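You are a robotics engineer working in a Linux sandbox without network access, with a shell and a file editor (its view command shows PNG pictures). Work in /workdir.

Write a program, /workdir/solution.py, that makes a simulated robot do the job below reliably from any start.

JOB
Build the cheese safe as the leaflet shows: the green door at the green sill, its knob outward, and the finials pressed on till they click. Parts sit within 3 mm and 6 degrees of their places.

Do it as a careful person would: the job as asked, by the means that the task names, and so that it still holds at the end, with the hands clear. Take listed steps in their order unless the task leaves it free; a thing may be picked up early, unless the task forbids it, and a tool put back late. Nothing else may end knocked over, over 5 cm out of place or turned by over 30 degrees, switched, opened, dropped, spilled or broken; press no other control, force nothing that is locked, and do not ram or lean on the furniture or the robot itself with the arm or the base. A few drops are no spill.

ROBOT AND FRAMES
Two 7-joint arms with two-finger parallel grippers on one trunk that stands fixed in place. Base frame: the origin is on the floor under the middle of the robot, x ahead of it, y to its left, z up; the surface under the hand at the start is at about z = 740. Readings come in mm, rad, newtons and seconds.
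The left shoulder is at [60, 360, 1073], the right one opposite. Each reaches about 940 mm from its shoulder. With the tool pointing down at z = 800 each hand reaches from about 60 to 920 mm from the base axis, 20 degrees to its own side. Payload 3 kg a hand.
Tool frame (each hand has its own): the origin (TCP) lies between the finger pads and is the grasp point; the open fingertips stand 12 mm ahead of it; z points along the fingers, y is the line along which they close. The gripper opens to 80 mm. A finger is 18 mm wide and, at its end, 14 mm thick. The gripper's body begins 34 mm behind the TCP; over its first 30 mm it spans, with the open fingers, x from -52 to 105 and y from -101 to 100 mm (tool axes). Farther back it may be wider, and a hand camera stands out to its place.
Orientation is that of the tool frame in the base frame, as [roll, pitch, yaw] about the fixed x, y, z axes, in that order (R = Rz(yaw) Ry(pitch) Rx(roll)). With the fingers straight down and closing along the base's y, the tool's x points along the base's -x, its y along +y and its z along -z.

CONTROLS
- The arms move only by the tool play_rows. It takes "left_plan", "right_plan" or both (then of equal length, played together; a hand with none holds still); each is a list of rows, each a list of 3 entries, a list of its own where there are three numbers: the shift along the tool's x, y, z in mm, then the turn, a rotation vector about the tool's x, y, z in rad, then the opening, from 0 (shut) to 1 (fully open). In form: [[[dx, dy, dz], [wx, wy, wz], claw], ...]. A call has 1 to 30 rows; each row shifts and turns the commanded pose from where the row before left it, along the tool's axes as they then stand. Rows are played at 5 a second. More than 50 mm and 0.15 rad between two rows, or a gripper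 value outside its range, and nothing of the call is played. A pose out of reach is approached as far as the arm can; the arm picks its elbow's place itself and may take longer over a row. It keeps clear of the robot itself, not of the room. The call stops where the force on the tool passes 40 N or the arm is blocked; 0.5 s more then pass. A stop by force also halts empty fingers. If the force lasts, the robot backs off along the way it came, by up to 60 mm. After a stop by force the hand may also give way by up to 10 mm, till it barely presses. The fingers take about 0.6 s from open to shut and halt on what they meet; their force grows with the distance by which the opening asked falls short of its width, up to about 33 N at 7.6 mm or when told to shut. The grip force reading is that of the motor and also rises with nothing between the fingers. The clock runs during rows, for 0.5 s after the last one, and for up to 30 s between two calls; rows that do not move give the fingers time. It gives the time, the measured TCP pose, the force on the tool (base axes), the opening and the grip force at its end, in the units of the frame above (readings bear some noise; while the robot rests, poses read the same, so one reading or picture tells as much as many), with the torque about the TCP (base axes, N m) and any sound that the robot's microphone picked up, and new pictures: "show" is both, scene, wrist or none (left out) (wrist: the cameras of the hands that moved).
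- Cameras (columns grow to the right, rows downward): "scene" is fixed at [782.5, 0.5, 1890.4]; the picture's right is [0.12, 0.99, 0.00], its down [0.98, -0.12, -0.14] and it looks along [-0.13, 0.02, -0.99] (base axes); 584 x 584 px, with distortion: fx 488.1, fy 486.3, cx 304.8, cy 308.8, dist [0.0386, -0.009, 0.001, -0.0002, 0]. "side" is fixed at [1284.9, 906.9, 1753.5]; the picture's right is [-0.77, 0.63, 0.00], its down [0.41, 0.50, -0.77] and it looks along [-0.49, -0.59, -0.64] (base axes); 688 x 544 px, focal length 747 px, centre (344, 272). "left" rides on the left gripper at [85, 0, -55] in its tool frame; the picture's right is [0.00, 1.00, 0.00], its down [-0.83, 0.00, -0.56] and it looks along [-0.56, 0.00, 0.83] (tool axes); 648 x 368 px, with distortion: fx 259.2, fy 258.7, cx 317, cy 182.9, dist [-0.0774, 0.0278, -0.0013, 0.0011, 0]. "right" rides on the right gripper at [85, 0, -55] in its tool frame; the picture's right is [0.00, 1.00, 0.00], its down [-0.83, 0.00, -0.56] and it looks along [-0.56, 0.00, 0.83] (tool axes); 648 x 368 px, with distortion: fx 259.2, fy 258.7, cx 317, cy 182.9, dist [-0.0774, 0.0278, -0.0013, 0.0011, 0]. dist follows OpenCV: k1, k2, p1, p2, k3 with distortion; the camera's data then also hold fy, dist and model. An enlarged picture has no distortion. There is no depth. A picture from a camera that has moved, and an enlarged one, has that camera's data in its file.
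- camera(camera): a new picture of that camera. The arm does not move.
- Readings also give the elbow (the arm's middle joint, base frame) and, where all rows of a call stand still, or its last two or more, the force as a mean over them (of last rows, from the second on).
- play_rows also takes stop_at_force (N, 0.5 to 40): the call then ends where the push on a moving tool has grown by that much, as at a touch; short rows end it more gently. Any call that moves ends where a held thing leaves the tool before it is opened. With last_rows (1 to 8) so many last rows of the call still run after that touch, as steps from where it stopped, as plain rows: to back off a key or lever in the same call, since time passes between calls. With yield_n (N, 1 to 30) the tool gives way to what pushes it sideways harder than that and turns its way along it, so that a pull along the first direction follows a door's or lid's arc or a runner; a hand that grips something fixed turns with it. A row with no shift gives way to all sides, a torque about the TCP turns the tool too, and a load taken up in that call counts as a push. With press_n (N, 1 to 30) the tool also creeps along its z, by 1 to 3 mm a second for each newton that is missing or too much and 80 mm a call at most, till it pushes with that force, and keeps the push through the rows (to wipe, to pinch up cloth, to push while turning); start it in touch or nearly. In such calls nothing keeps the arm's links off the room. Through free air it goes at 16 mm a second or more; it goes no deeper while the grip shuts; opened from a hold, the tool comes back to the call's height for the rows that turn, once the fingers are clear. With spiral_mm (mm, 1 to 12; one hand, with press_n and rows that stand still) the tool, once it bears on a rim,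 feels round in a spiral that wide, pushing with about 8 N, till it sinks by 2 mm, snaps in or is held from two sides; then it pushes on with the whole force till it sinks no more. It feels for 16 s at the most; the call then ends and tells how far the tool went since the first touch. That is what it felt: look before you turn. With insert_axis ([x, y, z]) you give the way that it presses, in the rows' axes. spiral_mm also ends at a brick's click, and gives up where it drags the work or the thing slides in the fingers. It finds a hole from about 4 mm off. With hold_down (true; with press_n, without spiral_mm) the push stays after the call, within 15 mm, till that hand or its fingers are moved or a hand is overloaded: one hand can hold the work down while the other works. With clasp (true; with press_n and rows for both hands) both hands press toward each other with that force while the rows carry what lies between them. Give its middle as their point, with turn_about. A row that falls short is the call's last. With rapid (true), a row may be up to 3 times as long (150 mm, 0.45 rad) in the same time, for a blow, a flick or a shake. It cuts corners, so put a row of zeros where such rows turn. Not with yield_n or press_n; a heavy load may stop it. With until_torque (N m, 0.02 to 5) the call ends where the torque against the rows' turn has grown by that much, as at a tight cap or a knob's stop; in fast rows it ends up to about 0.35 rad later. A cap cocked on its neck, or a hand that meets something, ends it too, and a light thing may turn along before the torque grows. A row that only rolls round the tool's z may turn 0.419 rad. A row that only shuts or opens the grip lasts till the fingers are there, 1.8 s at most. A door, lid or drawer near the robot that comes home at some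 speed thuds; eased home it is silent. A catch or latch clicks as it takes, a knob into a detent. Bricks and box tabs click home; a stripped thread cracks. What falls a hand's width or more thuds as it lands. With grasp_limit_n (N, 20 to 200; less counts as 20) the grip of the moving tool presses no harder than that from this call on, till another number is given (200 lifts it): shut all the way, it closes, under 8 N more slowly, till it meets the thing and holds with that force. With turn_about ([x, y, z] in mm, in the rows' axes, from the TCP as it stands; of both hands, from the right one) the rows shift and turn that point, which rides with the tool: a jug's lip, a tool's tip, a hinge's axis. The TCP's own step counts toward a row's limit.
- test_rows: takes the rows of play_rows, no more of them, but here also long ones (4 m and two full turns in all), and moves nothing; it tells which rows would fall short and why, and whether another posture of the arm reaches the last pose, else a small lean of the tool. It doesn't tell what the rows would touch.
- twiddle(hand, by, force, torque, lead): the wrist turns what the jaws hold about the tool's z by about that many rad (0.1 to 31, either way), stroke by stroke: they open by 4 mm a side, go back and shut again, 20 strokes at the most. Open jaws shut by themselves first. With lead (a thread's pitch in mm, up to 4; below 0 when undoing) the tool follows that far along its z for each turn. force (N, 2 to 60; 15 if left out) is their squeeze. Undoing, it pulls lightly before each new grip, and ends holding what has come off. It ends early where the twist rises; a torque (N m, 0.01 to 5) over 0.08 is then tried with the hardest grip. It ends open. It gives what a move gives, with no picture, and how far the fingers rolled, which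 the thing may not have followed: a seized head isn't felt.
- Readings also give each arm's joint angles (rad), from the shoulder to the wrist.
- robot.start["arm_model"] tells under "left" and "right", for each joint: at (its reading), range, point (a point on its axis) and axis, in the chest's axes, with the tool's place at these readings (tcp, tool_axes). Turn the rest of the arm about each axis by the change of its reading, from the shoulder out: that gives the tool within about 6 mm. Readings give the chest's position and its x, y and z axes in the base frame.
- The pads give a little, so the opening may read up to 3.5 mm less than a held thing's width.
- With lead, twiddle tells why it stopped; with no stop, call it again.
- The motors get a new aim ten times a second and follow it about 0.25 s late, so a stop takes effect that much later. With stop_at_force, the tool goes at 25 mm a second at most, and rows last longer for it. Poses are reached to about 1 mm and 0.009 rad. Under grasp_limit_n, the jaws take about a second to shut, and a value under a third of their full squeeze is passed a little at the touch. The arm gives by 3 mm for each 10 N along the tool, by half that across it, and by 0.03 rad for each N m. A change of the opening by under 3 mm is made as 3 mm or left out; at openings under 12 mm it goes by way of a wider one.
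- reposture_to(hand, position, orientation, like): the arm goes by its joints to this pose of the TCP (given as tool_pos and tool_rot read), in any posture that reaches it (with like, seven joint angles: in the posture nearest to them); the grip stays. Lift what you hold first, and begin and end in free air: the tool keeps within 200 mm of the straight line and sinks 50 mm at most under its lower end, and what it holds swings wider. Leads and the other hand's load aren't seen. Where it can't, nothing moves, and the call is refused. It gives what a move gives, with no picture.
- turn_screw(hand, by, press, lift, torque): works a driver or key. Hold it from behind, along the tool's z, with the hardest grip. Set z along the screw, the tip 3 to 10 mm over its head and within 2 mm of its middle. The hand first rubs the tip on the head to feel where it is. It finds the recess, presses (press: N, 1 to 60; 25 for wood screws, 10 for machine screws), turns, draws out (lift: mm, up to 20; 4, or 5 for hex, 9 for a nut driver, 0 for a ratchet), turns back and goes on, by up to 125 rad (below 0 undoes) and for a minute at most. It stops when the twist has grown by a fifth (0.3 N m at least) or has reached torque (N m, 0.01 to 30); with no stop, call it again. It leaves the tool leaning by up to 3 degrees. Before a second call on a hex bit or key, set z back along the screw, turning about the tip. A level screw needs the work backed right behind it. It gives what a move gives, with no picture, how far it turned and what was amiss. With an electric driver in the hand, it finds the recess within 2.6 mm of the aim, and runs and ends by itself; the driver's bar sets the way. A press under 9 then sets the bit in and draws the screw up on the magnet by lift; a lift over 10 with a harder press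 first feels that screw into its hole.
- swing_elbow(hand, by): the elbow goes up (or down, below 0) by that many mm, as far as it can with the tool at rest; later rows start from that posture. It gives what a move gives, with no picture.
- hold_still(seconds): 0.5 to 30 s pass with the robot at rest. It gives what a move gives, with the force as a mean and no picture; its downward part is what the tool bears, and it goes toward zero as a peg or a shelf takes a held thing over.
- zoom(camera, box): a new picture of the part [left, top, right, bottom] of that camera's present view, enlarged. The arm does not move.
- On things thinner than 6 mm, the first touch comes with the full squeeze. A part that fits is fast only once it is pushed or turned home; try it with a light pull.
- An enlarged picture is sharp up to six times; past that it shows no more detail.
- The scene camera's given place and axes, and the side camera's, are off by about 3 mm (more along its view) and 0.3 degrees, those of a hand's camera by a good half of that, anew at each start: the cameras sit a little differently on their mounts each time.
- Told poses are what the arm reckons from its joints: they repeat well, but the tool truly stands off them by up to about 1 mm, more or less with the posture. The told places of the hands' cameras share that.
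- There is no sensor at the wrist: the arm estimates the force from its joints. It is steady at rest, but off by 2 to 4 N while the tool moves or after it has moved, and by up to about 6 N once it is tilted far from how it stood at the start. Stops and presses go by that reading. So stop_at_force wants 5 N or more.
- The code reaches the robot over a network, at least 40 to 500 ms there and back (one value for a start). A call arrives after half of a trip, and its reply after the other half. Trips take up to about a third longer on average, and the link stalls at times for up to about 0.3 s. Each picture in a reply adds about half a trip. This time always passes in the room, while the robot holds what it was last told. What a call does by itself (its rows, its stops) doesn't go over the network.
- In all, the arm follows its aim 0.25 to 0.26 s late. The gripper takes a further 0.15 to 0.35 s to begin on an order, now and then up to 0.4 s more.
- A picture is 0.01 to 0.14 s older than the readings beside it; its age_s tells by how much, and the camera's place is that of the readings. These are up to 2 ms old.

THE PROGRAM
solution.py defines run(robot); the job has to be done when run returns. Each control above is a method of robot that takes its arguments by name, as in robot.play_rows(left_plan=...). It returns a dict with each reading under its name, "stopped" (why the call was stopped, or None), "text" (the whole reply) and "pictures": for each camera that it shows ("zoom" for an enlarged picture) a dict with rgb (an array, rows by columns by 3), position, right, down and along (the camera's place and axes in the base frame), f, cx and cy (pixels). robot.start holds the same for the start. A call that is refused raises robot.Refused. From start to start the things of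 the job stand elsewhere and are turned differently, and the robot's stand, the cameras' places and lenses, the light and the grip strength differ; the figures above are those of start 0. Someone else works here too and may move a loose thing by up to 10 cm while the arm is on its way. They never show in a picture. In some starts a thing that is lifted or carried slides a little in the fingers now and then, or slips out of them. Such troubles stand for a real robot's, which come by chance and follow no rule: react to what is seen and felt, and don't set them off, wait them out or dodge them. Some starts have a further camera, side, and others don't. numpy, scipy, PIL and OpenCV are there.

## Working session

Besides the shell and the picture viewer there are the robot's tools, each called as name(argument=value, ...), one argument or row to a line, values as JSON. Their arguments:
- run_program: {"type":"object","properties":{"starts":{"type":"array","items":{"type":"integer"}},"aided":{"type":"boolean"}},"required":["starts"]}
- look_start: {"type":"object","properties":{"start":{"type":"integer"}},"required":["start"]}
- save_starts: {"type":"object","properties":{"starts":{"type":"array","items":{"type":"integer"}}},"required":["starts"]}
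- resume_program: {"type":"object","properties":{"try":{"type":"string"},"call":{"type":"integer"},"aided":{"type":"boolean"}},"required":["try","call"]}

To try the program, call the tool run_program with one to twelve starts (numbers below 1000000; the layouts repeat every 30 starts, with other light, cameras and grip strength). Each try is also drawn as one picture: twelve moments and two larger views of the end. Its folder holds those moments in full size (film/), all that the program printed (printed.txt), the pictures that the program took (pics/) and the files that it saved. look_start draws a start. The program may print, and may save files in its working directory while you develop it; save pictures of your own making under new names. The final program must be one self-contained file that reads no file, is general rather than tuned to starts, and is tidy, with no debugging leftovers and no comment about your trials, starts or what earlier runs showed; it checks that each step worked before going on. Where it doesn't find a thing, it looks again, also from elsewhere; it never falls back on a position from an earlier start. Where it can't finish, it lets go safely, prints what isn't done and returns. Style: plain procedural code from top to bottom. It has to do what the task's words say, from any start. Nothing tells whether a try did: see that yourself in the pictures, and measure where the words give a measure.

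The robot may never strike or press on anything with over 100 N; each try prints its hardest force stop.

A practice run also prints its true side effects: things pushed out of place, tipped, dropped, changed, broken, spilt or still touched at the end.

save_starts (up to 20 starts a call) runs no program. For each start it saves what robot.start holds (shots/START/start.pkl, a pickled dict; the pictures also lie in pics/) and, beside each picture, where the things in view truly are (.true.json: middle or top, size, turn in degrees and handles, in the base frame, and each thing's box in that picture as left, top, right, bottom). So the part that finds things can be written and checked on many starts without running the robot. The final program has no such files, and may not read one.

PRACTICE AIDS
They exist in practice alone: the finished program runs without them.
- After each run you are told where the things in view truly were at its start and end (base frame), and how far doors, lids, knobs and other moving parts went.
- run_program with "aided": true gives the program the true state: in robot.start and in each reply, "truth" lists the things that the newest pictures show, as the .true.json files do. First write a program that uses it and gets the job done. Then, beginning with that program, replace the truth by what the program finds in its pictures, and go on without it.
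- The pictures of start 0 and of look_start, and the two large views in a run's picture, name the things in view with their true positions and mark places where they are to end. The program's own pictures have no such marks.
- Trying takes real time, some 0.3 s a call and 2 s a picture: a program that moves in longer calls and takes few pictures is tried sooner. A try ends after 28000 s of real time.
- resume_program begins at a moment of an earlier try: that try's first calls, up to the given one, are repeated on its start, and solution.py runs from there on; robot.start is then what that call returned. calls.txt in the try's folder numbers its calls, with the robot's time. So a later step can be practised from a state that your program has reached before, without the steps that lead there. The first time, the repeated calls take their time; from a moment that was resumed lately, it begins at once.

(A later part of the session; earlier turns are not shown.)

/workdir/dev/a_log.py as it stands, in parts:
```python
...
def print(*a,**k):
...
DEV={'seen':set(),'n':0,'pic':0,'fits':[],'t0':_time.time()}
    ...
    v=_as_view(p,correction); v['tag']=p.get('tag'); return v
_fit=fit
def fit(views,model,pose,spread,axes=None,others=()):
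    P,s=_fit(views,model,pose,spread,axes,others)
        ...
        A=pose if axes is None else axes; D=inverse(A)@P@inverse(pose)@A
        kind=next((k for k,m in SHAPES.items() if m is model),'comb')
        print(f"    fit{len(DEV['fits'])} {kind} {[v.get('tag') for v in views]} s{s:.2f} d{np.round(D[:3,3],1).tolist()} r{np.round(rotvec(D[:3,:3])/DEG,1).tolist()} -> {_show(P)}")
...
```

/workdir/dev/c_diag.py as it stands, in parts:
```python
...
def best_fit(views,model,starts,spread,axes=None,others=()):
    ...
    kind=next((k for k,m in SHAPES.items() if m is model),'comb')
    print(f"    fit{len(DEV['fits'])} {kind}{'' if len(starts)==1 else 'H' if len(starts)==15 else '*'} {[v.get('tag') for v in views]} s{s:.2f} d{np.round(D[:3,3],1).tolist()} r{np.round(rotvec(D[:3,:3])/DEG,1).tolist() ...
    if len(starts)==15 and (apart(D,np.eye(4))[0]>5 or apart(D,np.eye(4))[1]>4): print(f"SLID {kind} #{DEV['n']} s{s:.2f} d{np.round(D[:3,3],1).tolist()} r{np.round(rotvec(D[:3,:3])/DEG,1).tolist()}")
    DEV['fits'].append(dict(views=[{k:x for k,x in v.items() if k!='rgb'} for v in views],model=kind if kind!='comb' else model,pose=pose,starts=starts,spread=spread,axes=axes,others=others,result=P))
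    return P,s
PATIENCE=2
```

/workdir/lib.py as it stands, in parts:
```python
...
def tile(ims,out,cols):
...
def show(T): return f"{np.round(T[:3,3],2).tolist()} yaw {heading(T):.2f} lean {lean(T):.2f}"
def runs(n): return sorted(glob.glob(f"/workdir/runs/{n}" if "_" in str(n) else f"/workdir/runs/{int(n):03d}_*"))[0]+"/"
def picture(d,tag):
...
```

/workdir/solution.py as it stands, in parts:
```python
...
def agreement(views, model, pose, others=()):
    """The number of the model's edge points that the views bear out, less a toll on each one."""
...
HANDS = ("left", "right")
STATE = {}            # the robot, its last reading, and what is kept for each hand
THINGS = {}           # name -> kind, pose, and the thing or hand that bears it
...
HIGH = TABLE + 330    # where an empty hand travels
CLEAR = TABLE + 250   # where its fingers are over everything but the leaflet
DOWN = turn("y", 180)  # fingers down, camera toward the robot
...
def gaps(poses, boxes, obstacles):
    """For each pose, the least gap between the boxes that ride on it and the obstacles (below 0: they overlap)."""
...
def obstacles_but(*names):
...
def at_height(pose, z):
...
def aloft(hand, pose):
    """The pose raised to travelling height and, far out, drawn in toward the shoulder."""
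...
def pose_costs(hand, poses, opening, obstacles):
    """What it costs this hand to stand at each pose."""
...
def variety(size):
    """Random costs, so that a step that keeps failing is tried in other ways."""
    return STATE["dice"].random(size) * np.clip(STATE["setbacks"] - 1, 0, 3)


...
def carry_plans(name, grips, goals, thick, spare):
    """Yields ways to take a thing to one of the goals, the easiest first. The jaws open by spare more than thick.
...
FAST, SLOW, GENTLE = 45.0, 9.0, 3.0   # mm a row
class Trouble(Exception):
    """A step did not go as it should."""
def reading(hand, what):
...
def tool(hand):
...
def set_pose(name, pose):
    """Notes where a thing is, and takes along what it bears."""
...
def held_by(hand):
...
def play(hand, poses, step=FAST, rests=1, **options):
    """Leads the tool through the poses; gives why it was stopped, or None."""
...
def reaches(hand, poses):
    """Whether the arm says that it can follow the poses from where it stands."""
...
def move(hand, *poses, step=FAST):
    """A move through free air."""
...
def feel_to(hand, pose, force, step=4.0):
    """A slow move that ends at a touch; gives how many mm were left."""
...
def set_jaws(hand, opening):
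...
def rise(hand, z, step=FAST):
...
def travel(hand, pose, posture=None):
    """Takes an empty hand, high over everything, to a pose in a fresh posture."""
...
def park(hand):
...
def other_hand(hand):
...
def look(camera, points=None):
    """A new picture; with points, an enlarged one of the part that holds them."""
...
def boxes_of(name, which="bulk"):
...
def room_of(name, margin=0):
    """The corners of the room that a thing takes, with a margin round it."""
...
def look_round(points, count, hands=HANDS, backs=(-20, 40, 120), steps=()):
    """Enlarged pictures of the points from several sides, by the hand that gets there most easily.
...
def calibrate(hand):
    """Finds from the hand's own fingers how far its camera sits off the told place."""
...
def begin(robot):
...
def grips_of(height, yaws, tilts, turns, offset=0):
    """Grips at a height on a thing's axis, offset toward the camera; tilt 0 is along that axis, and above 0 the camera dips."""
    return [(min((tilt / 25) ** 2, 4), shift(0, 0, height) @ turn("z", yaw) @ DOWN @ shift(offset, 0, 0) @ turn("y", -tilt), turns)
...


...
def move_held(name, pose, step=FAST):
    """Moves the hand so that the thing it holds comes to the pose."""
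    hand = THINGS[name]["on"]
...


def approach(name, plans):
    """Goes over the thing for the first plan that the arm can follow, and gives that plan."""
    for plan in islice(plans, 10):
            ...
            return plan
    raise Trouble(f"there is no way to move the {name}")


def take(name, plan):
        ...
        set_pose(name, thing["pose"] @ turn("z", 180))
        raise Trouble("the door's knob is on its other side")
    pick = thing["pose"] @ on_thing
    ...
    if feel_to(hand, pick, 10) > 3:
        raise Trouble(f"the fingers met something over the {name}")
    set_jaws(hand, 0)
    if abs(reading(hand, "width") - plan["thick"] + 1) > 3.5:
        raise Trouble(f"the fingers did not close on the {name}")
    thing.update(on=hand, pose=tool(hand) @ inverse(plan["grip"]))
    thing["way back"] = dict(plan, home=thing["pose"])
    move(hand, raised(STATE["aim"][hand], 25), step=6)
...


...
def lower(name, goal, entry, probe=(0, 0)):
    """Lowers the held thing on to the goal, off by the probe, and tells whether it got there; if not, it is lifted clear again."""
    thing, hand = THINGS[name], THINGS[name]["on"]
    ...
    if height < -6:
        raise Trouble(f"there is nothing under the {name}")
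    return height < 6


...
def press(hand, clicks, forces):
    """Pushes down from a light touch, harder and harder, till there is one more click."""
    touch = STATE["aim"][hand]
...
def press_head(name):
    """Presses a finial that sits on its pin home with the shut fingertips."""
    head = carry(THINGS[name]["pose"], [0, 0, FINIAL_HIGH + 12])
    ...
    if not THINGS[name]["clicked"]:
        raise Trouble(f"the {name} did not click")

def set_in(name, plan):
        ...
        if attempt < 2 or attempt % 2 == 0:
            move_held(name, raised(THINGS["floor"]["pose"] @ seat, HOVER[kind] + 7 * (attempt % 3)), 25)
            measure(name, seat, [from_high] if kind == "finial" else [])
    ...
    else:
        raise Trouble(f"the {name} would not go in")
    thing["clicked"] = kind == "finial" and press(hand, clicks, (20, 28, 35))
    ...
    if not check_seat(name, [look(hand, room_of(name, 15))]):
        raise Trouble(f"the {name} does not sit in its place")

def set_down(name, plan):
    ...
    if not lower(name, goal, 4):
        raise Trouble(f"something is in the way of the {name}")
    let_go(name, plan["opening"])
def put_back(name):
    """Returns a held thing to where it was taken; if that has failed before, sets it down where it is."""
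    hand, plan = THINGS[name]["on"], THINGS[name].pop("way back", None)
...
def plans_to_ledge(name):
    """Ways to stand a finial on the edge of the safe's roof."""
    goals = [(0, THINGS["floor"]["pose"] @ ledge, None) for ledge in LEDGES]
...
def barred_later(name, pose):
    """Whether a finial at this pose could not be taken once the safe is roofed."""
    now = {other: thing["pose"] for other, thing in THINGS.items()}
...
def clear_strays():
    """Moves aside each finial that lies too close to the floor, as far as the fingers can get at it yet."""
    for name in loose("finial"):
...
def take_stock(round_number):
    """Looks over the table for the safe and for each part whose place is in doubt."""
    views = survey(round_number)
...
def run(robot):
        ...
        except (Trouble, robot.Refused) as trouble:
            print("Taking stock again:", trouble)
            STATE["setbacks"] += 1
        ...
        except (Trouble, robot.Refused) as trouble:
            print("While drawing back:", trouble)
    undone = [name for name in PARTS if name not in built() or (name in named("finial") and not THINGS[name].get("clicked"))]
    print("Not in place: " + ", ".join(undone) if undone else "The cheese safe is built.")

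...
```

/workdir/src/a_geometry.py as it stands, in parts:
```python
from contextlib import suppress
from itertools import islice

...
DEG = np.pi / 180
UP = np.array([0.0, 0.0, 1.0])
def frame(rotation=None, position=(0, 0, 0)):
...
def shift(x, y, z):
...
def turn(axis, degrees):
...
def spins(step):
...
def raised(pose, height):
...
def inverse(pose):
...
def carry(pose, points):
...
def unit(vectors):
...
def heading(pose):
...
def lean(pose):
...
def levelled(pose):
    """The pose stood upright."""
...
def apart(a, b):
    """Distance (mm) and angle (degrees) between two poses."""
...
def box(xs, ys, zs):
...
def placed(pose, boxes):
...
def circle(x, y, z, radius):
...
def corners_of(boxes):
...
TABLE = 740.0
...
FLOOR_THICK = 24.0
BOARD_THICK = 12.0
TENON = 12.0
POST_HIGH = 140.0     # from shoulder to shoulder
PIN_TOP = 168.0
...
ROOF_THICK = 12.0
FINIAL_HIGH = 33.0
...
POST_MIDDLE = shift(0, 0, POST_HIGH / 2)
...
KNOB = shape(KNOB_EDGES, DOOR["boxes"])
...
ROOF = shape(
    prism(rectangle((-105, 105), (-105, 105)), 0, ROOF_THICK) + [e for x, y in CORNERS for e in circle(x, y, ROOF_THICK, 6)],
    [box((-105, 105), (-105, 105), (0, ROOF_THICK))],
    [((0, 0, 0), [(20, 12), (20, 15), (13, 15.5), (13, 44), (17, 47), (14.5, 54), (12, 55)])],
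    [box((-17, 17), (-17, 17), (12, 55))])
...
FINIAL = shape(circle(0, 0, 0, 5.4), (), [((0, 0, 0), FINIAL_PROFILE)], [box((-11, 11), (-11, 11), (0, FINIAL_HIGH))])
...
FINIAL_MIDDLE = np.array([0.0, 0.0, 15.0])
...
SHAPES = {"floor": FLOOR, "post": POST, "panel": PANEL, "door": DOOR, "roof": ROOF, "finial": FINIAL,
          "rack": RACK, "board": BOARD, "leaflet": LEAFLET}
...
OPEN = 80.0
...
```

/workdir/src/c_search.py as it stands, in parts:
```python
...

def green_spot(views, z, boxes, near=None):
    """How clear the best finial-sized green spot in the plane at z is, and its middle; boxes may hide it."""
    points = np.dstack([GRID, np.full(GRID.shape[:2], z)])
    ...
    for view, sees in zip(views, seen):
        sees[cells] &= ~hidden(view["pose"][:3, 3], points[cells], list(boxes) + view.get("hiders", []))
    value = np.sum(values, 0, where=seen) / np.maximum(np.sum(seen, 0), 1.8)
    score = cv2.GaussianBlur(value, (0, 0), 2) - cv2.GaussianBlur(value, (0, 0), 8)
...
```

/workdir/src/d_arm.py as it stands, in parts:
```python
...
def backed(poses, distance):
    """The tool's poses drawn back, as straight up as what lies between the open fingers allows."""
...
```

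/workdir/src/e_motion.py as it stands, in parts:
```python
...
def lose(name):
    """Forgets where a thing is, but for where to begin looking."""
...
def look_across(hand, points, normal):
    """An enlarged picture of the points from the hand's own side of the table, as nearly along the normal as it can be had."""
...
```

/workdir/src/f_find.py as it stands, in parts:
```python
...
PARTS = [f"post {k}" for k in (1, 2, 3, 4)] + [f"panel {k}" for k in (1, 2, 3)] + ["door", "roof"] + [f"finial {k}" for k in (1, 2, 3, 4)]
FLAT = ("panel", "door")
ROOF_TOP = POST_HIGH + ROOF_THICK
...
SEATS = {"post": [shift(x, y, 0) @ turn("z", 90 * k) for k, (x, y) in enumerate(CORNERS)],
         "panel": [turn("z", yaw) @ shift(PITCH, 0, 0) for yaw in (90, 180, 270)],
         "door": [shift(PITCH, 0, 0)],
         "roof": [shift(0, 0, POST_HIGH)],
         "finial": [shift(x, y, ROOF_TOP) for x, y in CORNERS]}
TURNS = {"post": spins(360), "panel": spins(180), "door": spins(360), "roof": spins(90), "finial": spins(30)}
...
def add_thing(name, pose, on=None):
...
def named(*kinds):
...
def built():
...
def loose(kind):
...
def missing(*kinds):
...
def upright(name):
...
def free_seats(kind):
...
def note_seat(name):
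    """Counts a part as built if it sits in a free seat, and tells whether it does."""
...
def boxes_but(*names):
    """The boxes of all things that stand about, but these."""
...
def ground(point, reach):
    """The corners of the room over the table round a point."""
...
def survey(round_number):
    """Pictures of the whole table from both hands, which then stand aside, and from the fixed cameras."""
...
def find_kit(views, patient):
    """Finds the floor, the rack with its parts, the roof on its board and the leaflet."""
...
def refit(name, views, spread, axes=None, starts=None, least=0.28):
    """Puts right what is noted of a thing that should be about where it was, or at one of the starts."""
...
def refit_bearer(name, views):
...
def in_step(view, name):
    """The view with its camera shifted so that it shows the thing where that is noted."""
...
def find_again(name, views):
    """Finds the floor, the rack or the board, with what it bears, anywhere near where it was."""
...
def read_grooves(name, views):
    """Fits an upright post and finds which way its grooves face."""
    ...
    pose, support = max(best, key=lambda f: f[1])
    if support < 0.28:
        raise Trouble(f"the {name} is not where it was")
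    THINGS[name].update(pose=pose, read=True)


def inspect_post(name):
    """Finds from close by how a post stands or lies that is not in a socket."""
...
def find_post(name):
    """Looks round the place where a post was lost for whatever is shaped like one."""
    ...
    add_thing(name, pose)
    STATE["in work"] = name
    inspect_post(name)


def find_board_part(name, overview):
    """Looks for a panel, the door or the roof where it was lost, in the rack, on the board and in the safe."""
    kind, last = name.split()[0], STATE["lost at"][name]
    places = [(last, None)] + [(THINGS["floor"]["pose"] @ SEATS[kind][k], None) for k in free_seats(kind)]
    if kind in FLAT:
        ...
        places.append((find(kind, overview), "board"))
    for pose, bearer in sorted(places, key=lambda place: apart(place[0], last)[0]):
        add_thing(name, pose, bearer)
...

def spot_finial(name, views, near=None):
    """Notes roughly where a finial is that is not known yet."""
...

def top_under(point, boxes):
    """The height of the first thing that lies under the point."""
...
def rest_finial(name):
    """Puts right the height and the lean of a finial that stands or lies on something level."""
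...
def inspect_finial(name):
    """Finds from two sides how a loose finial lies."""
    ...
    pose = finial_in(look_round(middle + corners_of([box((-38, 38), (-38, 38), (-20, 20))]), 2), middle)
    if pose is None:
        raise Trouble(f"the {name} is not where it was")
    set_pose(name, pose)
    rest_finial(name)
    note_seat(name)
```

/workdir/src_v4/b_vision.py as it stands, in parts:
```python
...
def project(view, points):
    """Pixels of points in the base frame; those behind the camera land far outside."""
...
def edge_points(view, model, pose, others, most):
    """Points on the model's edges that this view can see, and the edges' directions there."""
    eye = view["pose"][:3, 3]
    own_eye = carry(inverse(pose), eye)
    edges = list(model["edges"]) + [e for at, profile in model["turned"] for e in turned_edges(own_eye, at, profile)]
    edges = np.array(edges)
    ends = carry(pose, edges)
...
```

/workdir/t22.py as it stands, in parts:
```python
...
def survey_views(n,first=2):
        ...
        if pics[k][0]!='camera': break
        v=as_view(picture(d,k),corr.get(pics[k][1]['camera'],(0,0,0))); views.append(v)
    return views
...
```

```bash
cd /workdir; python - <<'E'
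p='src/f_find.py'; s=open(p).read()
a=s.index('def spot_finial'); b=s.index('def top_under')
s=s[:a]+'''def spot_finial(name, views):
    """Notes roughly where a finial is that is not known yet, if the views show one."""
    floor, green_things = THINGS["floor"]["pose"], named("roof", "door", "finial")
    boxes = obstacles_but(*green_things) + [(pose, half + 3) for other in green_things for pose, half in boxes_of(other)]
    boxes += placed(floor, [box((84, 110), (-55, 55), (-8, 30))])
    levels = [(0, None), (BOARD_THICK, None), (FLOOR_THICK + 6, None)] + [(FLOOR_THICK + ROOF_TOP, (floor[:3, 3], 135))] * ("roof" in built())
    score, spot = max((green_spot(views, TABLE + z + FINIAL_MIDDLE[2], boxes, near) for z, near in levels), key=lambda found: found[0])
    if score > 0.2:
        add_thing(name, shift(*(spot - FINIAL_MIDDLE)))


def find_finial(name, overview):
    """Looks for a finial all over the table, and from close by where it was lost or round the safe."""
    if name not in STATE["lost at"]:
        spot_finial(name, overview)
    if name not in THINGS:
        place = STATE["lost at"].get(name, THINGS["floor"]["pose"])[:3, 3]
        spot_finial(name, overview + look_round(ground(place, 200), 3))


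'''+s[b:]
s=s.replace('''    if pose is None:
        raise Trouble(f"the {name} is not where it was")
    set_pose(name, pose)
    rest_finial(name)''','''    if pose is None:
        lose(name)
        raise Trouble(f"the {name} is not where it was")
    set_pose(name, pose)
    rest_finial(name)''')
s=s.replace('''    if support < 0.28:
        raise Trouble(f"the {name} is not where it was")
    THINGS[name].update(pose=levelled(pose) if lean(pose) < 3 else pose, read=True)''','''    if support < 0.28:
        lose(name)
        raise Trouble(f"the {name} is not where it was")
    THINGS[name].update(pose=levelled(pose) if lean(pose) < 3 else pose, read=True)''')
s=s.replace('''    if support < 0.28:
        raise Trouble(f"the {name} is not where it was")
    THINGS[name].update(pose=pose, read=True)''','''    if support < 0.28:
        lose(name)
        raise Trouble(f"the {name} is not where it was")
    THINGS[name].update(pose=pose, read=True)''')
s=s.replace('''    STATE["in work"] = name
    inspect_post(name)''','''    inspect_post(name)''')
s=s.replace("def find_board_part(","def find_slab(")
open(p,'w').write(s)
E
cat > src/g_job.py <<'E'


# ---------------------------------------------------------------- the job

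def grips_of(height, yaws, tilts, turns, thick, offset=0, cost=0):
    """Grips at a height on a thing's axis, offset toward the camera; tilt 0 is along that axis, and above 0 the camera dips."""
    return [(cost + min((tilt / 25) ** 2, 4), shift(0, 0, height) @ turn("z", yaw) @ DOWN @ shift(offset, 0, 0) @ turn("y", -tilt), turns, thick)
            for yaw in yaws for tilt in tilts]


def side_grips(height, yaws, tilts, turns, cost=0):
    """Grips from the side, short enough of the axis for the fingertips to clear what the thing lies on."""
    return [grip for sign in (-1, 1) for grip in grips_of(height, yaws, sign * np.array(tilts), turns, 24, sign * 5.5, cost)]


def slab_grips(kind, yaws):
    """The pads go under the top rail, beside the door's knob, so that the rail rests on them; failing that, on the rail."""
    return (grips_of(112, yaws, (0, 8, -8, 14, -14), TURNS[kind], 2, 23)
            + grips_of(129, yaws, (0, 10, 20, -15, -30), TURNS[kind], 6, 23, 4))


def rough_grips(name):
    """Grips on a finial from above, at any angle to its axis."""
    middle = inverse(THINGS[name]["pose"]) @ shift(*carry(THINGS[name]["pose"], FINIAL_MIDDLE) + 5.5 * UP)
    middle = middle @ turn("z", np.arctan2(*THINGS[name]["pose"][1::-1, 2]) / DEG)
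    return [(5 + 3 * abs(np.sin(2 * yaw * DEG)) + (tilt / 30) ** 2, middle @ turn("z", yaw) @ DOWN @ turn("y", tilt), spins(360),
             FINIAL_HIGH * abs(np.sin(yaw * DEG)) + 24 * abs(np.cos(yaw * DEG)))
            for yaw in range(0, 360, 30) for tilt in range(-45, 46, 15)]


SQUARE = (0, 90, 180, 270)
GRIPS = {"post": grips_of(135, SQUARE, (0, 15, -15, -30), TURNS["post"], 24),
         "panel": slab_grips("panel", (90,)),
         "door": slab_grips("door", (90, 270)),
         "roof": grips_of(30, (0,), (0, 15, -15, -30), TURNS["roof"], 26),
         "finial": grips_of(17, (0,), (0, 20, -20, -40), TURNS["finial"], 24) + grips_of(23, (0,), (0,), spins(15), 24, 0, 2)}
FALLEN_POST_GRIPS = [grip for height, tilts, cost in ((124, (45, 60, 75, 90), 0), (95, (60, 75, 90, 105), 0), (65, (60, 90, 120), 1), (35, (60, 90, 120), 2), (12, (60, 90, 120, 135), 3))
                     for grip in side_grips(height, SQUARE, tilts, TURNS["post"], cost)]
LYING_FINIAL_GRIPS = side_grips(16, (0,), (60, 70, 80, 90), spins(180))
UPENDED_FINIAL_GRIPS = side_grips(16, (0,), (120, 135, 150), spins(30))
LEDGES = [turn("z", yaw) @ shift(82, y, ROOF_TOP) for yaw in SQUARE for y in (-25, 0, 25)]
# How high over its seat a part may first touch, and from how high it is measured against the safe.
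ENTRY = {"post": TENON, "panel": PIN_TOP, "door": PIN_TOP, "roof": PIN_TOP - POST_HIGH, "finial": PIN_TOP - ROOF_TOP}
HOVER = {"post": 60, "panel": PIN_TOP + 12, "door": PIN_TOP + 12, "roof": 45, "finial": 30}
PROBES = [(0, 0), (0, 0), (1.5, 0), (-1.5, 0), (0, 1.5), (0, -1.5), (3, 0), (-3, 0), (1.5, 1.5), (-1.5, -1.5), (1.5, -1.5), (-1.5, 1.5),
          (0, 3), (0, -3), (4.5, 0), (-4.5, 0)]
ROUNDS = 40           # how often the work may be taken up again in all
PATIENCE = 8          # and how often without a part coming into place


def move_held(name, pose, step=FAST):
    """Moves the hand so that the thing it holds comes to the pose."""
    hand = THINGS[name]["on"]
    move(hand, pose @ inverse(THINGS[name]["pose"]) @ tool(hand), step=step)


def approach(name, plans):
    """Goes over the thing for the first plan that the arm can follow, and gives that plan."""
    for plan in islice(plans, 10):
        hand = plan["hand"]
        park(other_hand(hand))
        STATE["opening"][hand] = plan["opening"]
        travel(hand, aloft(hand, plan["pick"]), plan["posture"])
        if reaches(hand, plan["path"]):
            return plan
    raise Trouble(f"there is no way to move the {name}")


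def last_look(name, hand):
    """Puts right where a thing is from just over it."""
    thing, views = THINGS[name], [look(hand, room_of(name, 10))]
    kind, axes = thing["kind"], frame(None, room_of(name).mean(0))
    if kind in FLAT:
        refit(name, views, (6, 6, 0.5, 0, 0, 4), axes, [thing["pose"] @ turn("y", tip) for tip in (0, -7, 7)])
        thing["pose"] = levelled(thing["pose"])
    else:
        refit(name, views, (6, 6, 2, 0, 0, 0 if kind == "finial" and upright(name) else 4), axes)
    if kind == "finial":
        rest_finial(name)
    if kind == "door" and agreement(views, KNOB, thing["pose"] @ turn("z", 180)) > max(agreement(views, KNOB, thing["pose"]), 0):
        thing["pose"] = thing["pose"] @ turn("z", 180)
        raise Trouble("the door's knob is on its other side")


def take(name, plan):
    """Picks a thing up as planned and carries it over its goal."""
    hand, thing = plan["hand"], THINGS[name]
    on_thing = inverse(thing["pose"]) @ plan["pick"]
    distance = room_of(name)[:, 2].max() + 32 - plan["pick"][2, 3]
    hover = backed(plan["pick"], distance)
    move(hand, at_height(hover, max(hover[2, 3], CLEAR)), hover, step=30)
    last_look(name, hand)
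    pick = thing["pose"] @ on_thing
    move(hand, backed(pick, distance - 10), step=SLOW)
    if feel_to(hand, pick, 10) > 3:
        raise Trouble(f"the fingers met something over the {name}")
    set_jaws(hand, 0)
    if not max(min(plan["thick"], 24) - 5, 1) < reading(hand, "width") < plan["thick"] + 3:
        raise Trouble(f"the fingers did not close on the {name}")
    thing["way back"] = dict(plan, home=thing["pose"], bearer=thing["on"])
    thing.update(on=hand, pose=tool(hand) @ inverse(plan["grip"]))
    move(hand, raised(STATE["aim"][hand], 25), step=6)
    rise(hand, plan["high"])
    move(hand, *plan["across"])


def measure(name, bearer, seat, earlier=()):
    """Measures the held part and, unless that hides it, what is to bear it, in one picture.
    The hand's own camera sees a panel edge-on, so the other hand's looks as well."""
    hand, kind = THINGS[name]["on"], THINGS[name]["kind"]
    goal = THINGS[bearer]["pose"] @ seat
    views = [look(hand, np.vstack([room_of(name, 8), carry(goal, corners_of([box((-60, 60), (-60, 60), (0, ENTRY[kind]))]))]))]
    if kind not in FLAT:
        refit_held(name, views)
    if kind != "roof":
        refit_bearer(bearer, [*earlier, *views])
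    if kind in FLAT:
        across = look_across(other_hand(hand), np.vstack([room_of(name, 15), room_of(bearer)]), goal[:3, 0])
        refit_held(name, views + [in_step(across, bearer)])
    return views


def lower(name, goal, entry, probe=(0, 0)):
    """Lowers the held thing on to the goal, off by the probe, and tells whether it got there; if not, it is lifted clear again."""
    thing, hand = THINGS[name], THINGS[name]["on"]
    side = unit(tool(hand)[:3, 1] * [1, 1, 0])
    over = shift(*(probe[0] * np.cross(side, UP) + probe[1] * side + (entry + 4) * UP)) @ goal
    if feel_to(hand, over @ inverse(thing["pose"]) @ tool(hand), 10) < 2.5:
        miss = (over[:3, 3] - thing["pose"][:3, 3]) * [1, 1, 0]
        if np.abs(miss).max() > 0.6:
            move(hand, shift(*miss) @ STATE["aim"][hand])
        feel_to(hand, raised(STATE["aim"][hand], -entry - 13), 8)
    height = thing["pose"][2, 3] - goal[2, 3]
    if abs(height) > 6:
        move(hand, raised(STATE["aim"][hand], max(entry + 6 - height, 6)), step=SLOW)
    if height < -6:
        raise Trouble(f"there is nothing under the {name}")
    return height < 6


def feel_in(name, bearer, seat, hover, entry):
    """Brings the held part into a seat; after a miss it is measured again and tried a little aside."""
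    from_high = measure(name, bearer, seat) if THINGS[name]["kind"] not in FLAT else []
    for attempt, probe in enumerate(PROBES):
        if attempt < 2 or attempt % 2 == 0:
            move_held(name, raised(THINGS[bearer]["pose"] @ seat, hover + 7 * (attempt % 3)), 25)
            measure(name, bearer, seat, from_high if THINGS[name]["kind"] == "finial" else [])
        if lower(name, THINGS[bearer]["pose"] @ seat, entry, probe):
            return
    raise Trouble(f"the {name} would not go in")


def let_go(name, opening):
    hand = THINGS[name]["on"]
    THINGS[name]["on"] = None
    set_jaws(hand, opening)
    move(hand, backed(STATE["aim"][hand], 40), step=SLOW)


def press(hand, clicks, forces):
    """Pushes down from a light touch, harder and harder, till there is one more click."""
    touch = STATE["aim"][hand]
    for force in forces:
        if STATE["clicks"] == clicks:
            play(hand, [raised(touch, -force * 0.3)], step=1.5)
    play(hand, [touch], step=GENTLE)
    return STATE["clicks"] > clicks


def press_head(name):
    """Presses a finial that sits on its pin home with the shut fingertips."""
    head = carry(THINGS[name]["pose"], [0, 0, FINIAL_HIGH + 12])
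    poses = np.array([shift(*head) @ turn("z", yaw) @ DOWN @ turn("y", tilt) for tilt in (0, 15, -15, 30) for yaw in range(0, 360, 30)])
    costs = np.array([pose_costs(hand, poses, 0, obstacles_but(name)) + np.repeat([0, 1, 1, 3], 12) + variety(48) for hand in HANDS])
    which, best = np.unravel_index(costs.argmin(), costs.shape)
    hand, pose, clicks = HANDS[which], poses[best], STATE["clicks"]
    park(other_hand(hand))
    STATE["opening"][hand] = 0
    travel(hand, aloft(hand, pose))
    move(hand, raised(pose, 40), raised(pose, 15), step=25)
    feel_to(hand, raised(pose, -4), 6, GENTLE)
    THINGS[name]["clicked"] = press(hand, clicks, (22, 30, 38, 48))
    move(hand, raised(STATE["aim"][hand], 30), step=SLOW)
    if not THINGS[name]["clicked"]:
        raise Trouble(f"the {name} did not click")


def set_in(name, plan):
    """Puts the held part into its place in the safe, lets go and looks whether it sits there or has stuck higher up."""
    hand, thing, clicks = plan["hand"], THINGS[name], STATE["clicks"]
    kind = thing["kind"]
    seat = inverse(THINGS["floor"]["pose"]) @ plan["place"] @ inverse(plan["grip"])
    feel_in(name, "floor", seat, HOVER[kind], ENTRY[kind])
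    thing["clicked"] = kind == "finial" and press(hand, clicks, (20, 28, 35))
    let_go(name, plan["opening"])
    thing.update(pose=THINGS["floor"]["pose"] @ seat, read=False)
    starts = [raised(thing["pose"], height) for height in (0, *np.arange(10, min(ENTRY[kind], 30) + 5, 6))]
    refit(name, [look(hand, room_of(name, 15))], (3, 3, 3, 1, 1, 0 if kind == "finial" else 2), None, starts, 0.2)
    if not note_seat(name):
        raise Trouble(f"the {name} does not sit in its place")
    STATE["setbacks"] = 0


def set_down(name, plan):
    """Sets the held thing down on the planned spot and looks how it has come to rest."""
    hand, goal = plan["hand"], plan["place"] @ inverse(plan["grip"])
    move_held(name, raised(goal, 45), 25)
    if lean(goal) < 1:
        refit_held(name, [look(hand, room_of(name, 15))])
        if not lower(name, goal, 6):
            raise Trouble(f"something is in the way of the {name}")
    else:
        feel_to(hand, raised(STATE["aim"][hand], -49), 7)
    let_go(name, plan["opening"])
    (inspect_post if THINGS[name]["kind"] == "post" else inspect_finial)(name)


def put_back(name):
    """Returns a held thing to where it was taken; if that has failed before, sets it down where it is."""
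    thing = THINGS[name]
    hand, plan = thing["on"], thing.pop("way back", None)
    if plan:
        way = [at_height(plan["pick"], plan["high"]), *plan["across"]]
        nearest = np.argmin([sum(apart(pose, at_height(tool(hand), plan["high"]))) for pose in way])
        rise(hand, plan["high"], 20)
        move(hand, *way[nearest::-1])
    if plan and plan["bearer"] == "rack":
        feel_in(name, "rack", inverse(THINGS["rack"]["pose"]) @ plan["home"], 60, 18)
    else:
        feel_to(hand, raised(STATE["aim"][hand], TABLE - room_of(name)[:, 2].min() - 4), 6)
    let_go(name, plan["opening"] if plan else 50)


def free_hands():
    for hand in HANDS:
        if held_by(hand):
            put_back(held_by(hand))
        elif tool(hand)[2, 3] < CLEAR - 5:
            set_jaws(hand, min(max(STATE["opening"][hand], reading(hand, "width") + 12, 36), OPEN))
            play(hand, [backed(STATE["aim"][hand], 40)], SLOW)


def plans_to_seats(name, seat_costs):
    kind = THINGS[name]["kind"]
    goals = [(cost, THINGS["floor"]["pose"] @ SEATS[kind][k], k) for k, cost in seat_costs.items() if upright(name)]
    return carry_plans(name, GRIPS[kind], goals, 44 if kind in FLAT else 20)


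def open_goals(name, poses):
    """Those poses at which the thing would stand clear of all others."""
    room = gaps(np.array([raised(pose, 26) for pose in poses]), SHAPES[THINGS[name]["kind"]]["bulk"], obstacles_but(name))
    return [(0, pose, None) for gap, pose in zip(room, poses) if gap > 20]


def plans_to_stand(name):
    """Ways to stand a post on its tenon, on the floor or on the roof, where it can be taken by its top."""
    spots = [carry(THINGS["floor"]["pose"], (x, y, 0)) for x, y in ((0, 0), (0, 70), (0, -70), (70, 0), (-70, 0))]
    spots += [carry(THINGS["roof"]["pose"] @ spin, (65, 0, ROOF_THICK)) for spin in spins(90)]
    goals = open_goals(name, [shift(*spot + TENON * UP) @ spin for spot in spots for spin in spins(45)])
    goals = [(apart(pose, THINGS["floor"]["pose"])[0] / 150, pose, None) for _, pose, _ in goals]
    return carry_plans(name, GRIPS["post"] if upright(name) else FALLEN_POST_GRIPS, goals, 14)


def plans_to_lay(name):
    """Ways to lay a post flat in the open, on the floor or in front of it."""
    floor = THINGS["floor"]["pose"][:3, 3]
    rests = [shift(0, 0, 12) @ spin @ turn("y", 90) @ roll @ inverse(POST_MIDDLE) for spin in spins(45) for roll in spins(90)]
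    goals = open_goals(name, [shift(*spot) @ rest for spot in (floor, (floor[0] - 235, floor[1], TABLE)) for rest in rests])
    return carry_plans(name, FALLEN_POST_GRIPS, goals, 12)


def plans_to_ledge(name):
    """Ways to stand a finial on the edge of the safe's roof."""
    goals = [(0, THINGS["floor"]["pose"] @ ledge, None) for ledge in LEDGES]
    return carry_plans(name, GRIPS["finial"] if upright(name) else LYING_FINIAL_GRIPS, goals, 14)


def barred_later(name, pose):
    """Whether a finial at this pose could not be taken once the safe is roofed."""
    now = {other: thing["pose"] for other, thing in THINGS.items()}
    for kind, seats in SEATS.items():
        for other, seat in zip([other for other in named(kind) if other != name], seats):
            THINGS[other]["pose"] = THINGS["floor"]["pose"] @ seat
    THINGS[name]["pose"] = pose
    barred = next(plans_to_ledge(name), {"cost": np.inf})["cost"] > 8
    for other, pose in now.items():
        THINGS[other]["pose"] = pose
    return barred


def plans_aside(name):
    """Ways to put a finial down in the open, on or beside the roof board, so that it can be taken from there."""
    board, pose = THINGS["board"]["pose"], THINGS[name]["pose"]
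    side = np.sign(carry(inverse(board), THINGS["floor"]["pose"][:3, 3])[1])
    spots = [carry(board, (x, -side * 180, 0)) for x in (10, 90)] + [carry(board, (118, -side * y, BOARD_THICK)) for y in (0, 70)]
    rests = [np.eye(4)] if upright(name) else [shift(0, 0, 12) @ spin @ turn("y", 90) @ shift(*-FINIAL_MIDDLE) for spin in spins(45)]
    poses = np.array([shift(*spot) @ rest for spot in spots for rest in rests])
    room = gaps(poses, FINIAL["bulk"], boxes_but(name, "board"))
    goals = [(0, goal, None) for gap, goal in zip(room, poses) if gap > 20 and not barred_later(name, goal)]
    if upright(name):
        return carry_plans(name, GRIPS["finial"], goals, 12)
    return carry_plans(name, UPENDED_FINIAL_GRIPS if lean(pose) > 150 else LYING_FINIAL_GRIPS + rough_grips(name), goals, 12)


def carry_out(name, plans):
    plan = approach(name, plans)
    STATE["in work"] = name
    take(name, plan)
    (set_down if plan["label"] is None else set_in)(name, plan)
    STATE["in work"] = None


def carry_first(choices):
    """Carries out the first of the (name, way to plan) for which there is a plan."""
    for name, way in choices:
        plans = way(name)
        first = next(plans, None)
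        if first:
            return carry_out(name, chain([first], plans))
    raise Trouble("there is no way to take the next part")


def seat_choices(kind):
    """Shares out the free seats among the loose parts so that all are within reach; the hardest part comes first."""
    names, seats = loose(kind), free_seats(kind)
    costs = np.array([[next(plans_to_seats(name, {k: 0}), {"cost": 50})["cost"] for k in seats] for name in names])
    for row, column in sorted(zip(*linear_sum_assignment(costs)), key=lambda pair: -(costs[pair] % 50)):
        yield names[row], partial(plans_to_seats, seat_costs={k: 0 if k == seats[column] else 10 for k in seats})


def read_posts(names):
    """Finds which way these posts' grooves face, unless that is known; one that is wrong in the safe counts as loose again."""
    names = [name for name in names if not THINGS[name].get("read")]
    views = look_round(np.vstack([room_of(name) for name in names]), 3 if names[0] in built() else 2) if names else []
    for name in names:
        read_grooves(name, views)
        if name in built():
            THINGS[name]["on"] = None
            note_seat(name)


def place_posts():
    for _ in range(16):
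        read_posts(loose("post") or named("post"))
        if not loose("post"):
            return
        fallen = [name for name in loose("post") if not upright(name)]
        carry_first(chain(((name, plans_to_stand) for name in fallen), seat_choices("post"),
                          ((name, plans_to_lay) for name in fallen), ((name, plans_to_stand) for name in loose("post"))))
    raise Trouble("the posts would not all go in")


def place_roof():
    """The held roof hides the safe, so the hand that is to carry it looks first."""
    hand = next(plans_to_seats("roof", {0: 0}), {"hand": "left"})["hand"]
    refit_bearer("floor", look_round(room_of("floor") + 100 * UP, 2, [hand]))
    carry_out("roof", plans_to_seats("roof", {0: 0}))


def place_finials():
    for name in loose("finial"):
        inspect_finial(name)
    for _ in range(16):
        if loose("finial"):
            ways = [partial(plans_to_seats, seat_costs=dict.fromkeys(free_seats("finial"), 0)), plans_to_ledge, plans_aside]
            carry_first((name, way) for way in ways for name in loose("finial"))
    for name in named("finial"):
        if name in built() and not THINGS[name].get("clicked"):
            press_head(name)
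    if free_seats("finial"):
        raise Trouble("a finial is still missing")


def clear_strays():
    """Moves aside each finial that lies too close to the floor, as far as the fingers can get at it yet."""
    for name in loose("finial"):
        if np.abs(carry(inverse(THINGS["floor"]["pose"]) @ THINGS[name]["pose"], FINIAL_MIDDLE)[:2]).max() < 230:
            inspect_finial(name)
            plans = list(islice(plans_aside(name), 10)) if barred_later(name, THINGS[name]["pose"]) else []
            if plans:
                carry_out(name, plans)


def draw_floor_near(force):
    """Slides the floor, pressing on it with the force, to the middle between rack and roof board, near enough for both arms."""
    floor, rack = THINGS["floor"]["pose"], THINGS["rack"]["pose"]
    middle = (rack[:3, 3] + THINGS["roof"]["pose"][:3, 3]) / 2
    if built() or floor[0, 3] < max(rack[0, 3] - 35, 600) + 30:
        return
    home = shift(max(rack[0, 3] - 35, 600), middle[1], floor[2, 3]) @ turn("z", heading(rack) + np.round((heading(floor) - heading(rack)) / 90) * 90)
    grips = shift(0, 0, 12) @ spins(90) @ DOWN
    costs = np.array([sum(pose_costs(hand, raised(end, 8) @ grips, OPEN, obstacles_but("floor")) for end in (floor, home)) for hand in HANDS])
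    which, best = np.unravel_index(costs.argmin(), costs.shape)
    hand, grip = HANDS[which], grips[best]
    park(other_hand(hand))
    STATE["opening"][hand] = OPEN
    travel(hand, at_height(home @ grip, HIGH))
    move(hand, raised(floor @ grip, 190))
    find_again("floor", [look(hand, room_of("floor", 60))])
    if apart(floor, THINGS["floor"]["pose"])[0] > 12:
        return
    floor = THINGS["floor"]["pose"]
    move(hand, raised(floor @ grip, 15), step=30)
    feel_to(hand, raised(floor @ grip, -6), 6, GENTLE)
    play(hand, [], rests=5, press_n=force)
    before = tool(hand)
    play(hand, [home @ inverse(floor) @ STATE["aim"][hand]], step=5, press_n=force)
    set_pose("floor", at_height(levelled(tool(hand) @ inverse(before) @ floor), floor[2, 3]))
    play(hand, [raised(STATE["aim"][hand], 25)], step=SLOW)
    move(hand, raised(STATE["aim"][hand], 170))
    find_again("floor", [look(hand, room_of("floor", 80))])


def take_stock(round_number):
    """Looks over the table for the safe and for each part whose place is in doubt."""
    overview = survey(round_number)
    name = STATE.pop("in work", None)
    if name in THINGS and name not in built():
        lose(name)
    if not THINGS:
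        find_kit(overview, round_number < 2)
    else:
        find_again("floor", overview)
        for name in ("rack", "board"):
            with suppress(Trouble):
                find_again(name, overview)
    for name in missing("panel", "door", "roof"):
        find_slab(name, overview)
    for name in missing("post"):
        find_post(name)
    for name in missing("finial"):
        find_finial(name, overview)


def build():
    for force in (15, 15, 18, 12):
        draw_floor_near(force)
    if loose("roof"):
        clear_strays()
    place_posts()
    for kind in FLAT:
        while loose(kind):
            carry_first(seat_choices(kind))
    if loose("roof"):
        place_roof()
    place_finials()


def run(robot):
    begin(robot)
    for hand in HANDS:
        calibrate(hand)
    for round_number in range(ROUNDS):
        try:
            free_hands()
            take_stock(round_number)
            build()
            break
        except (Trouble, robot.Refused) as trouble:
            print("Taking stock again:", trouble)
            STATE["setbacks"] += 1
        if STATE["setbacks"] > PATIENCE:
            break
    for step in (free_hands, free_hands, partial(park, "left"), partial(park, "right")):
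        try:
            step()
        except (Trouble, robot.Refused) as trouble:
            print("While drawing back:", trouble)
    undone = [name for name in PARTS if name not in built() or (name in named("finial") and not THINGS[name].get("clicked"))]
    print("Not in place: " + ", ".join(undone) if undone else "The cheese safe is built.")
E
sed -i 's/^from itertools import islice/from functools import partial\nfrom itertools import chain, islice/' src/a_geometry.py
python - <<'E'
p='/workdir/dev/c_diag.py'; s=open(p).read()
s=s.replace("kind=next((k for k,m in SHAPES.items() if m is model),'comb')","kind=_kind(model)")
s=s.replace("{'' if len(starts)==1 else 'H' if len(starts)==15 else '*'}","{'H' if DEV.get('held') else '' if len(starts)==1 else '*'}")
s=s.replace("if len(starts)==15 and (","if DEV.get('held') and (")
s=s.replace("PATIENCE=2",'''_rh=refit_held
def refit_held(name,views):
    DEV['held']=True
    try: _rh(name,views)
    finally: DEV['held']=False
_fp=fit_post
def fit_post(views,middle,others):
    DEV['quiet']=True; P,s=_fp(views,middle,others); DEV['quiet']=False
    print(f"    fit_post from {middle[:3,3].round().tolist()} s{s:.2f} mid {carry(P,[0,0,78]).round(1).tolist()} z{P[:3,2].round(2).tolist()} x{P[:3,0].round(2).tolist()}")
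    return P,s
_gs=green_spot
def green_spot(views,z,boxes,near=None):
    r=_gs(views,z,boxes,near); print(f"    green {r[0]:.2f} {r[1].tolist()}"); return r
PATIENCE=4''')
open(p,'w').write(s)
p='/workdir/dev/a_log.py'; s=open(p).read()
s=s.replace("kind=next((k for k,m in SHAPES.items() if m is model),'comb')","kind=_kind(model)")
s=s.replace("_fit=fit\n","def _kind(model): return next((k for k,m in SHAPES.items() if m['edges'].shape==model['edges'].shape and np.allclose(m['edges'],model['edges'],atol=1e-4)),'comb')\n_fit=fit\n")
open(p,'w').write(s)
E
./build.sh a c; python -m pyflakes solution.py 2>&1 | head
```

```text
1959 solution.py
python3.13: No module named pyflakes
```

```bash
cd /workdir; python - <<'E'
p='src/g_job.py'; s=open(p).read()
def R(a,b):
    global s
    assert a in s,a
    s=s.replace(a,b)
R('''        read_grooves(name, views)
        if name in built():
            THINGS[name]["on"] = None
            note_seat(name)
''','''        seat = THINGS[name]["pose"]
        read_grooves(name, views)
        if name in built():
            THINGS[name].update({"pose": seat} if apart(seat, THINGS[name]["pose"])[1] < 45 else {"on": None})
''')
R('"panel": PIN_TOP + 12, "door": PIN_TOP + 12','"panel": PIN_TOP + 25, "door": PIN_TOP + 25')
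R('''def feel_in(name, bearer, seat, hover, entry):
    """Brings the held part into a seat; after a miss it is measured again and tried a little aside."""
    from_high = measure(name, bearer, seat) if THINGS[name]["kind"] not in FLAT else []
''','''def feel_in(name, bearer, seat, entry):
    """Brings the held part into a seat; after a miss it is measured again and tried a little aside."""
    kind = THINGS[name]["kind"]
    from_high = [] if kind in FLAT else measure(name, bearer, seat)
''')
R('hover + 7 * (attempt % 3)','HOVER[kind] + 7 * (attempt % 3)')
R('from_high if THINGS[name]["kind"] == "finial" else []','from_high if kind == "finial" else []')
R('feel_in(name, "floor", seat, HOVER[kind], ENTRY[kind])','feel_in(name, "floor", seat, ENTRY[kind])')
R('@ plan["home"], 60, 18)','@ plan["home"], 18)')
R('''    name = STATE.pop("in work", None)
    if name in THINGS and name not in built():
        lose(name)
    if not THINGS:''','''    if not THINGS:''')
R('''                find_again(name, overview)
''','''                find_again(name, overview)
    name = STATE.pop("in work", None)
    if name in THINGS and name not in built():
        lose(name)
''')
R('key=lambda pair: -(costs[pair] % 50))','key=lambda pair: (THINGS[names[pair[0]]]["on"] == "rack", -(costs[pair] % 50)))')
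R('so that all are within reach; the hardest part comes first."""','so that all are within reach; parts out of the rack and hard ones come first."""')
open(p,'w').write(s)
p='src/f_find.py'; s=open(p).read()
R('''    places = [(last, None)] + [(THINGS''','''    places = [(THINGS''')
R('''key=lambda place: apart(place[0], last)[0]):''','''key=lambda place: apart(place[0], last)[0]) + [(last, None)]:''')
open(p,'w').write(s)
E
ls runs; cat > t32.py <<'E'
from t22 import *
import lib
_gs=green_spot
def gs(*a):
    r=_gs(*a); out.append(round(float(r[0]),2)); return r
lib.green_spot=gs
for n in sys.argv[1:]:
    views=survey_views(n); THINGS.clear(); t=time.time()
    find_kit(views,True); t=time.time()
    st=int(runs(n).rstrip('/').split('start')[1].split('_')[0])
    T=[x for f in glob.glob(f'shots/{st}/pics/*.true.json') for x in (lambda j: j if isinstance(j,list) else j.get('things',[]))(json.load(open(f))) if 'finial' in x['name']]
    T=np.array([x['centre'] for x in T])
    res=[]
    for k in range(1,6):
        out=[]; lib.spot_finial(f'finial {k}',views)
        if f'finial {k}' in THINGS:
            p=carry(THINGS[f'finial {k}']['pose'],FINIAL_MIDDLE); d=T-p; d=d[np.linalg.norm(d,axis=1).argmin()]
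            res.append((max(out),d.round().tolist()))
        else: res.append((max(out),None))
    print(n,len(views),res,round(time.time()-t))
E
python t32.py 024_start1 024_start2 024_start4 024_start7
```

```text
003_start0
004_start0
005_start0
006_start0
007_start0
008_start6
009_start0
010_start0
011_start0
012_start1
012_start2
012_start3
012_start4
013_start1
013_start2
013_start3
013_start4
014_start18
014_start3
014_start5
014_start6
015_start18
015_start3
015_start5
015_start6
016_start5
017_start5
018_start18
018_start3
018_start5
018_start6
019_start0
019_start18
020_start0
020_start6
021_start0
021_start6
022_start0
022_start18
022_start6
023_start0
023_start6
024_start1
024_start2
024_start4
024_start7
024_start1 6 [(0.65, [-2.0, -4.0, 1.0]), (0.65, [-1.0, -4.0, 1.0]), (0.65, [0.0, -4.0, 1.0]), (0.65, [1.0, -4.0, 1.0]), (0.33, [379.0, 173.0, 13.0])] 5
024_start2 6 [(0.74, [5.0, 0.0, -3.0]), (0.67, [2.0, 2.0, 1.0]), (0.67, [2.0, -1.0, 1.0]), (0.67, [2.0, 2.0, 1.0]), (0.27, [-10.0, -16.0, -17.0])] 5
024_start4 6 [(0.7, [0.0, -1.0, 1.0]), (0.69, [1.0, -1.0, 1.0]), (0.69, [1.0, -1.0, 1.0]), (0.7, [0.0, -1.0, 1.0]), (0.25, [-2.0, 20.0, -17.0])] 4
024_start7 6 [(0.69, [1.0, 1.0, -3.0]), (0.65, [-2.0, -1.0, 1.0]), (0.63, [-2.0, -1.0, 1.0]), (0.63, [-2.0, -1.0, 1.0]), (0.34, [379.0, 188.0, 13.0])] 4
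```

```bash
cd /workdir; python - <<'E'
p='src/c_search.py'; s=open(p).read()
def R(a,b):
    global s
    assert a in s,a
    s=s.replace(a,b)
R('''def green_spot(views, z, boxes, near=None):
    """How clear the best finial-sized green spot in the plane at z is, and its middle; boxes may hide it."""''','''def green_spot(views, z, boxes, greens, near=None):
    """How clear the best finial-sized green spot in the plane at z is, and its middle.
    boxes may hide it; greens, the boxes of known green things, may also show behind it."""''')
R('''        sees[cells] &= ~hidden(view["pose"][:3, 3], points[cells], list(boxes) + view.get("hiders", []))
''','''        eye = view["pose"][:3, 3]
        behind = eye + (points[cells] - eye) * (eye[2] - TABLE) / (eye[2] - z)
        sees[cells] &= ~hidden(eye, points[cells], boxes + view["hiders"]) & ~hidden(eye, behind, greens)
''')
open(p,'w').write(s)
p='src/f_find.py'; s=open(p).read()
R('''    floor, green_things = THINGS["floor"]["pose"], named("roof", "door", "finial")
    boxes = obstacles_but(*green_things) + [(pose, half + 3) for other in green_things for pose, half in boxes_of(other)]
    boxes += placed(floor, [box((84, 110), (-55, 55), (-8, 30))])
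''','''    floor = THINGS["floor"]["pose"]
    greens = [b for other in named("door", "finial") for b in boxes_of(other)] + placed(floor, [box((89, 105), (-50, 50), (-1, 1))])
    greens = [(pose, half + 5) for pose, half in greens + placed(THINGS["roof"]["pose"], ROOF["bulk"][1:])]
''')
R('''z + FINIAL_MIDDLE[2], boxes, near) for z, near in levels), key''','''z + FINIAL_MIDDLE[2], obstacles_but(), greens, near) for z, near in levels), key''')
open(p,'w').write(s)
p='dev/c_diag.py'; s=open(p).read()
R('''def green_spot(views,z,boxes,near=None):
    r=_gs(views,z,boxes,near)''','''def green_spot(*a):
    r=_gs(*a)''')
open(p,'w').write(s)
p='t22.py'; s=open(p).read()
R("views.append(v)","v['hiders']=[]; views.append(v)")
open(p,'w').write(s)
E
python t32.py 024_start1 024_start2 024_start7 022_start18 022_start6 022_start0 018_start3 018_start5
```

```text
024_start1 6 [(0.65, [-2.0, -4.0, 1.0]), (0.65, [-1.0, -4.0, 1.0]), (0.66, [0.0, -4.0, 1.0]), (0.65, [1.0, -4.0, 1.0]), (0.33, [379.0, 173.0, 13.0])] 5
024_start2 6 [(0.74, [5.0, 0.0, -3.0]), (0.67, [2.0, 2.0, 1.0]), (0.67, [2.0, -1.0, 1.0]), (0.68, [2.0, -1.0, 1.0]), (0.24, [362.0, 168.0, 9.0])] 5
024_start7 6 [(0.69, [1.0, 1.0, -3.0]), (0.65, [-2.0, -1.0, 1.0]), (0.63, [-2.0, -1.0, 1.0]), (0.64, [-2.0, -1.0, 1.0]), (0.34, [379.0, 188.0, 13.0])] 5
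022_start18 6 [(0.75, [-2.0, -2.0, -3.0]), (0.69, [0.0, -3.0, -3.0]), (0.66, [-2.0, -2.0, 1.0]), (0.67, [-2.0, -2.0, 1.0]), (0.19, None)] 5
022_start6 6 [(0.72, [-1.0, 1.0, 9.0]), (0.72, [-1.0, -3.0, 1.0]), (0.68, [-4.0, -1.0, 1.0]), (0.7, [-3.0, -1.0, 1.0]), (0.05, None)] 5
022_start0 6 [(0.68, [1.0, 1.0, 1.0]), (0.68, [2.0, 1.0, 1.0]), (0.68, [-1.0, 1.0, 1.0]), (0.68, [2.0, 1.0, 1.0]), (0.25, [350.0, 166.0, -17.0])] 5
018_start3 6 [(0.7, [2.0, 1.0, -3.0]), (0.69, [-1.0, -1.0, 1.0]), (0.67, [-5.0, -1.0, -3.0]), (0.71, [-1.0, -1.0, 1.0]), (0.19, None)] 5
018_start5 6 [(0.69, [2.0, -3.0, -3.0]), (0.68, [-1.0, 0.0, 1.0]), (0.68, [0.0, -3.0, 1.0]), (0.68, [-2.0, 0.0, 1.0]), (0.13, None)] 6
```

```bash
cd /workdir; cat > /tmp/t.py <<'E'
import sys; sys.path.insert(0,'/workdir')
from t22 import *
views=survey_views('024_start1'); find_kit(views,True)
for k in range(1,6): spot_finial(f'finial {k}',views)
p=carry(THINGS['finial 5']['pose'],FINIAL_MIDDLE); print(p, {n:show(t['pose']) for n,t in THINGS.items() if n in('leaflet','board','floor','finial 1')})
ims=[]
for v in views:
    im=np.clip(v['rgb'],0,255).astype(np.uint8).copy(); u=project(v,p); cv2.circle(im,tuple(int(x) for x in u),14,(255,0,255),1)
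    ims.append(cv2.resize(im,None,fx=.6,fy=.6,interpolation=cv2.INTER_AREA))
tile(ims,'pics/a.png',3)
E
python /tmp/t.py
```

```text
[ 414. -117.  755.] {'floor': '[650.25, -120.44, 764.0] yaw 6.52 lean 0.00', 'board': '[672.09, 143.44, 740.0] yaw 1.84 lean 0.00', 'leaflet': '[396.56, 209.15, 740.0] yaw 1.07 lean 0.00', 'finial 1': '[789.0, 240.0, 752.0] yaw 0.00 lean 0.00'}
```

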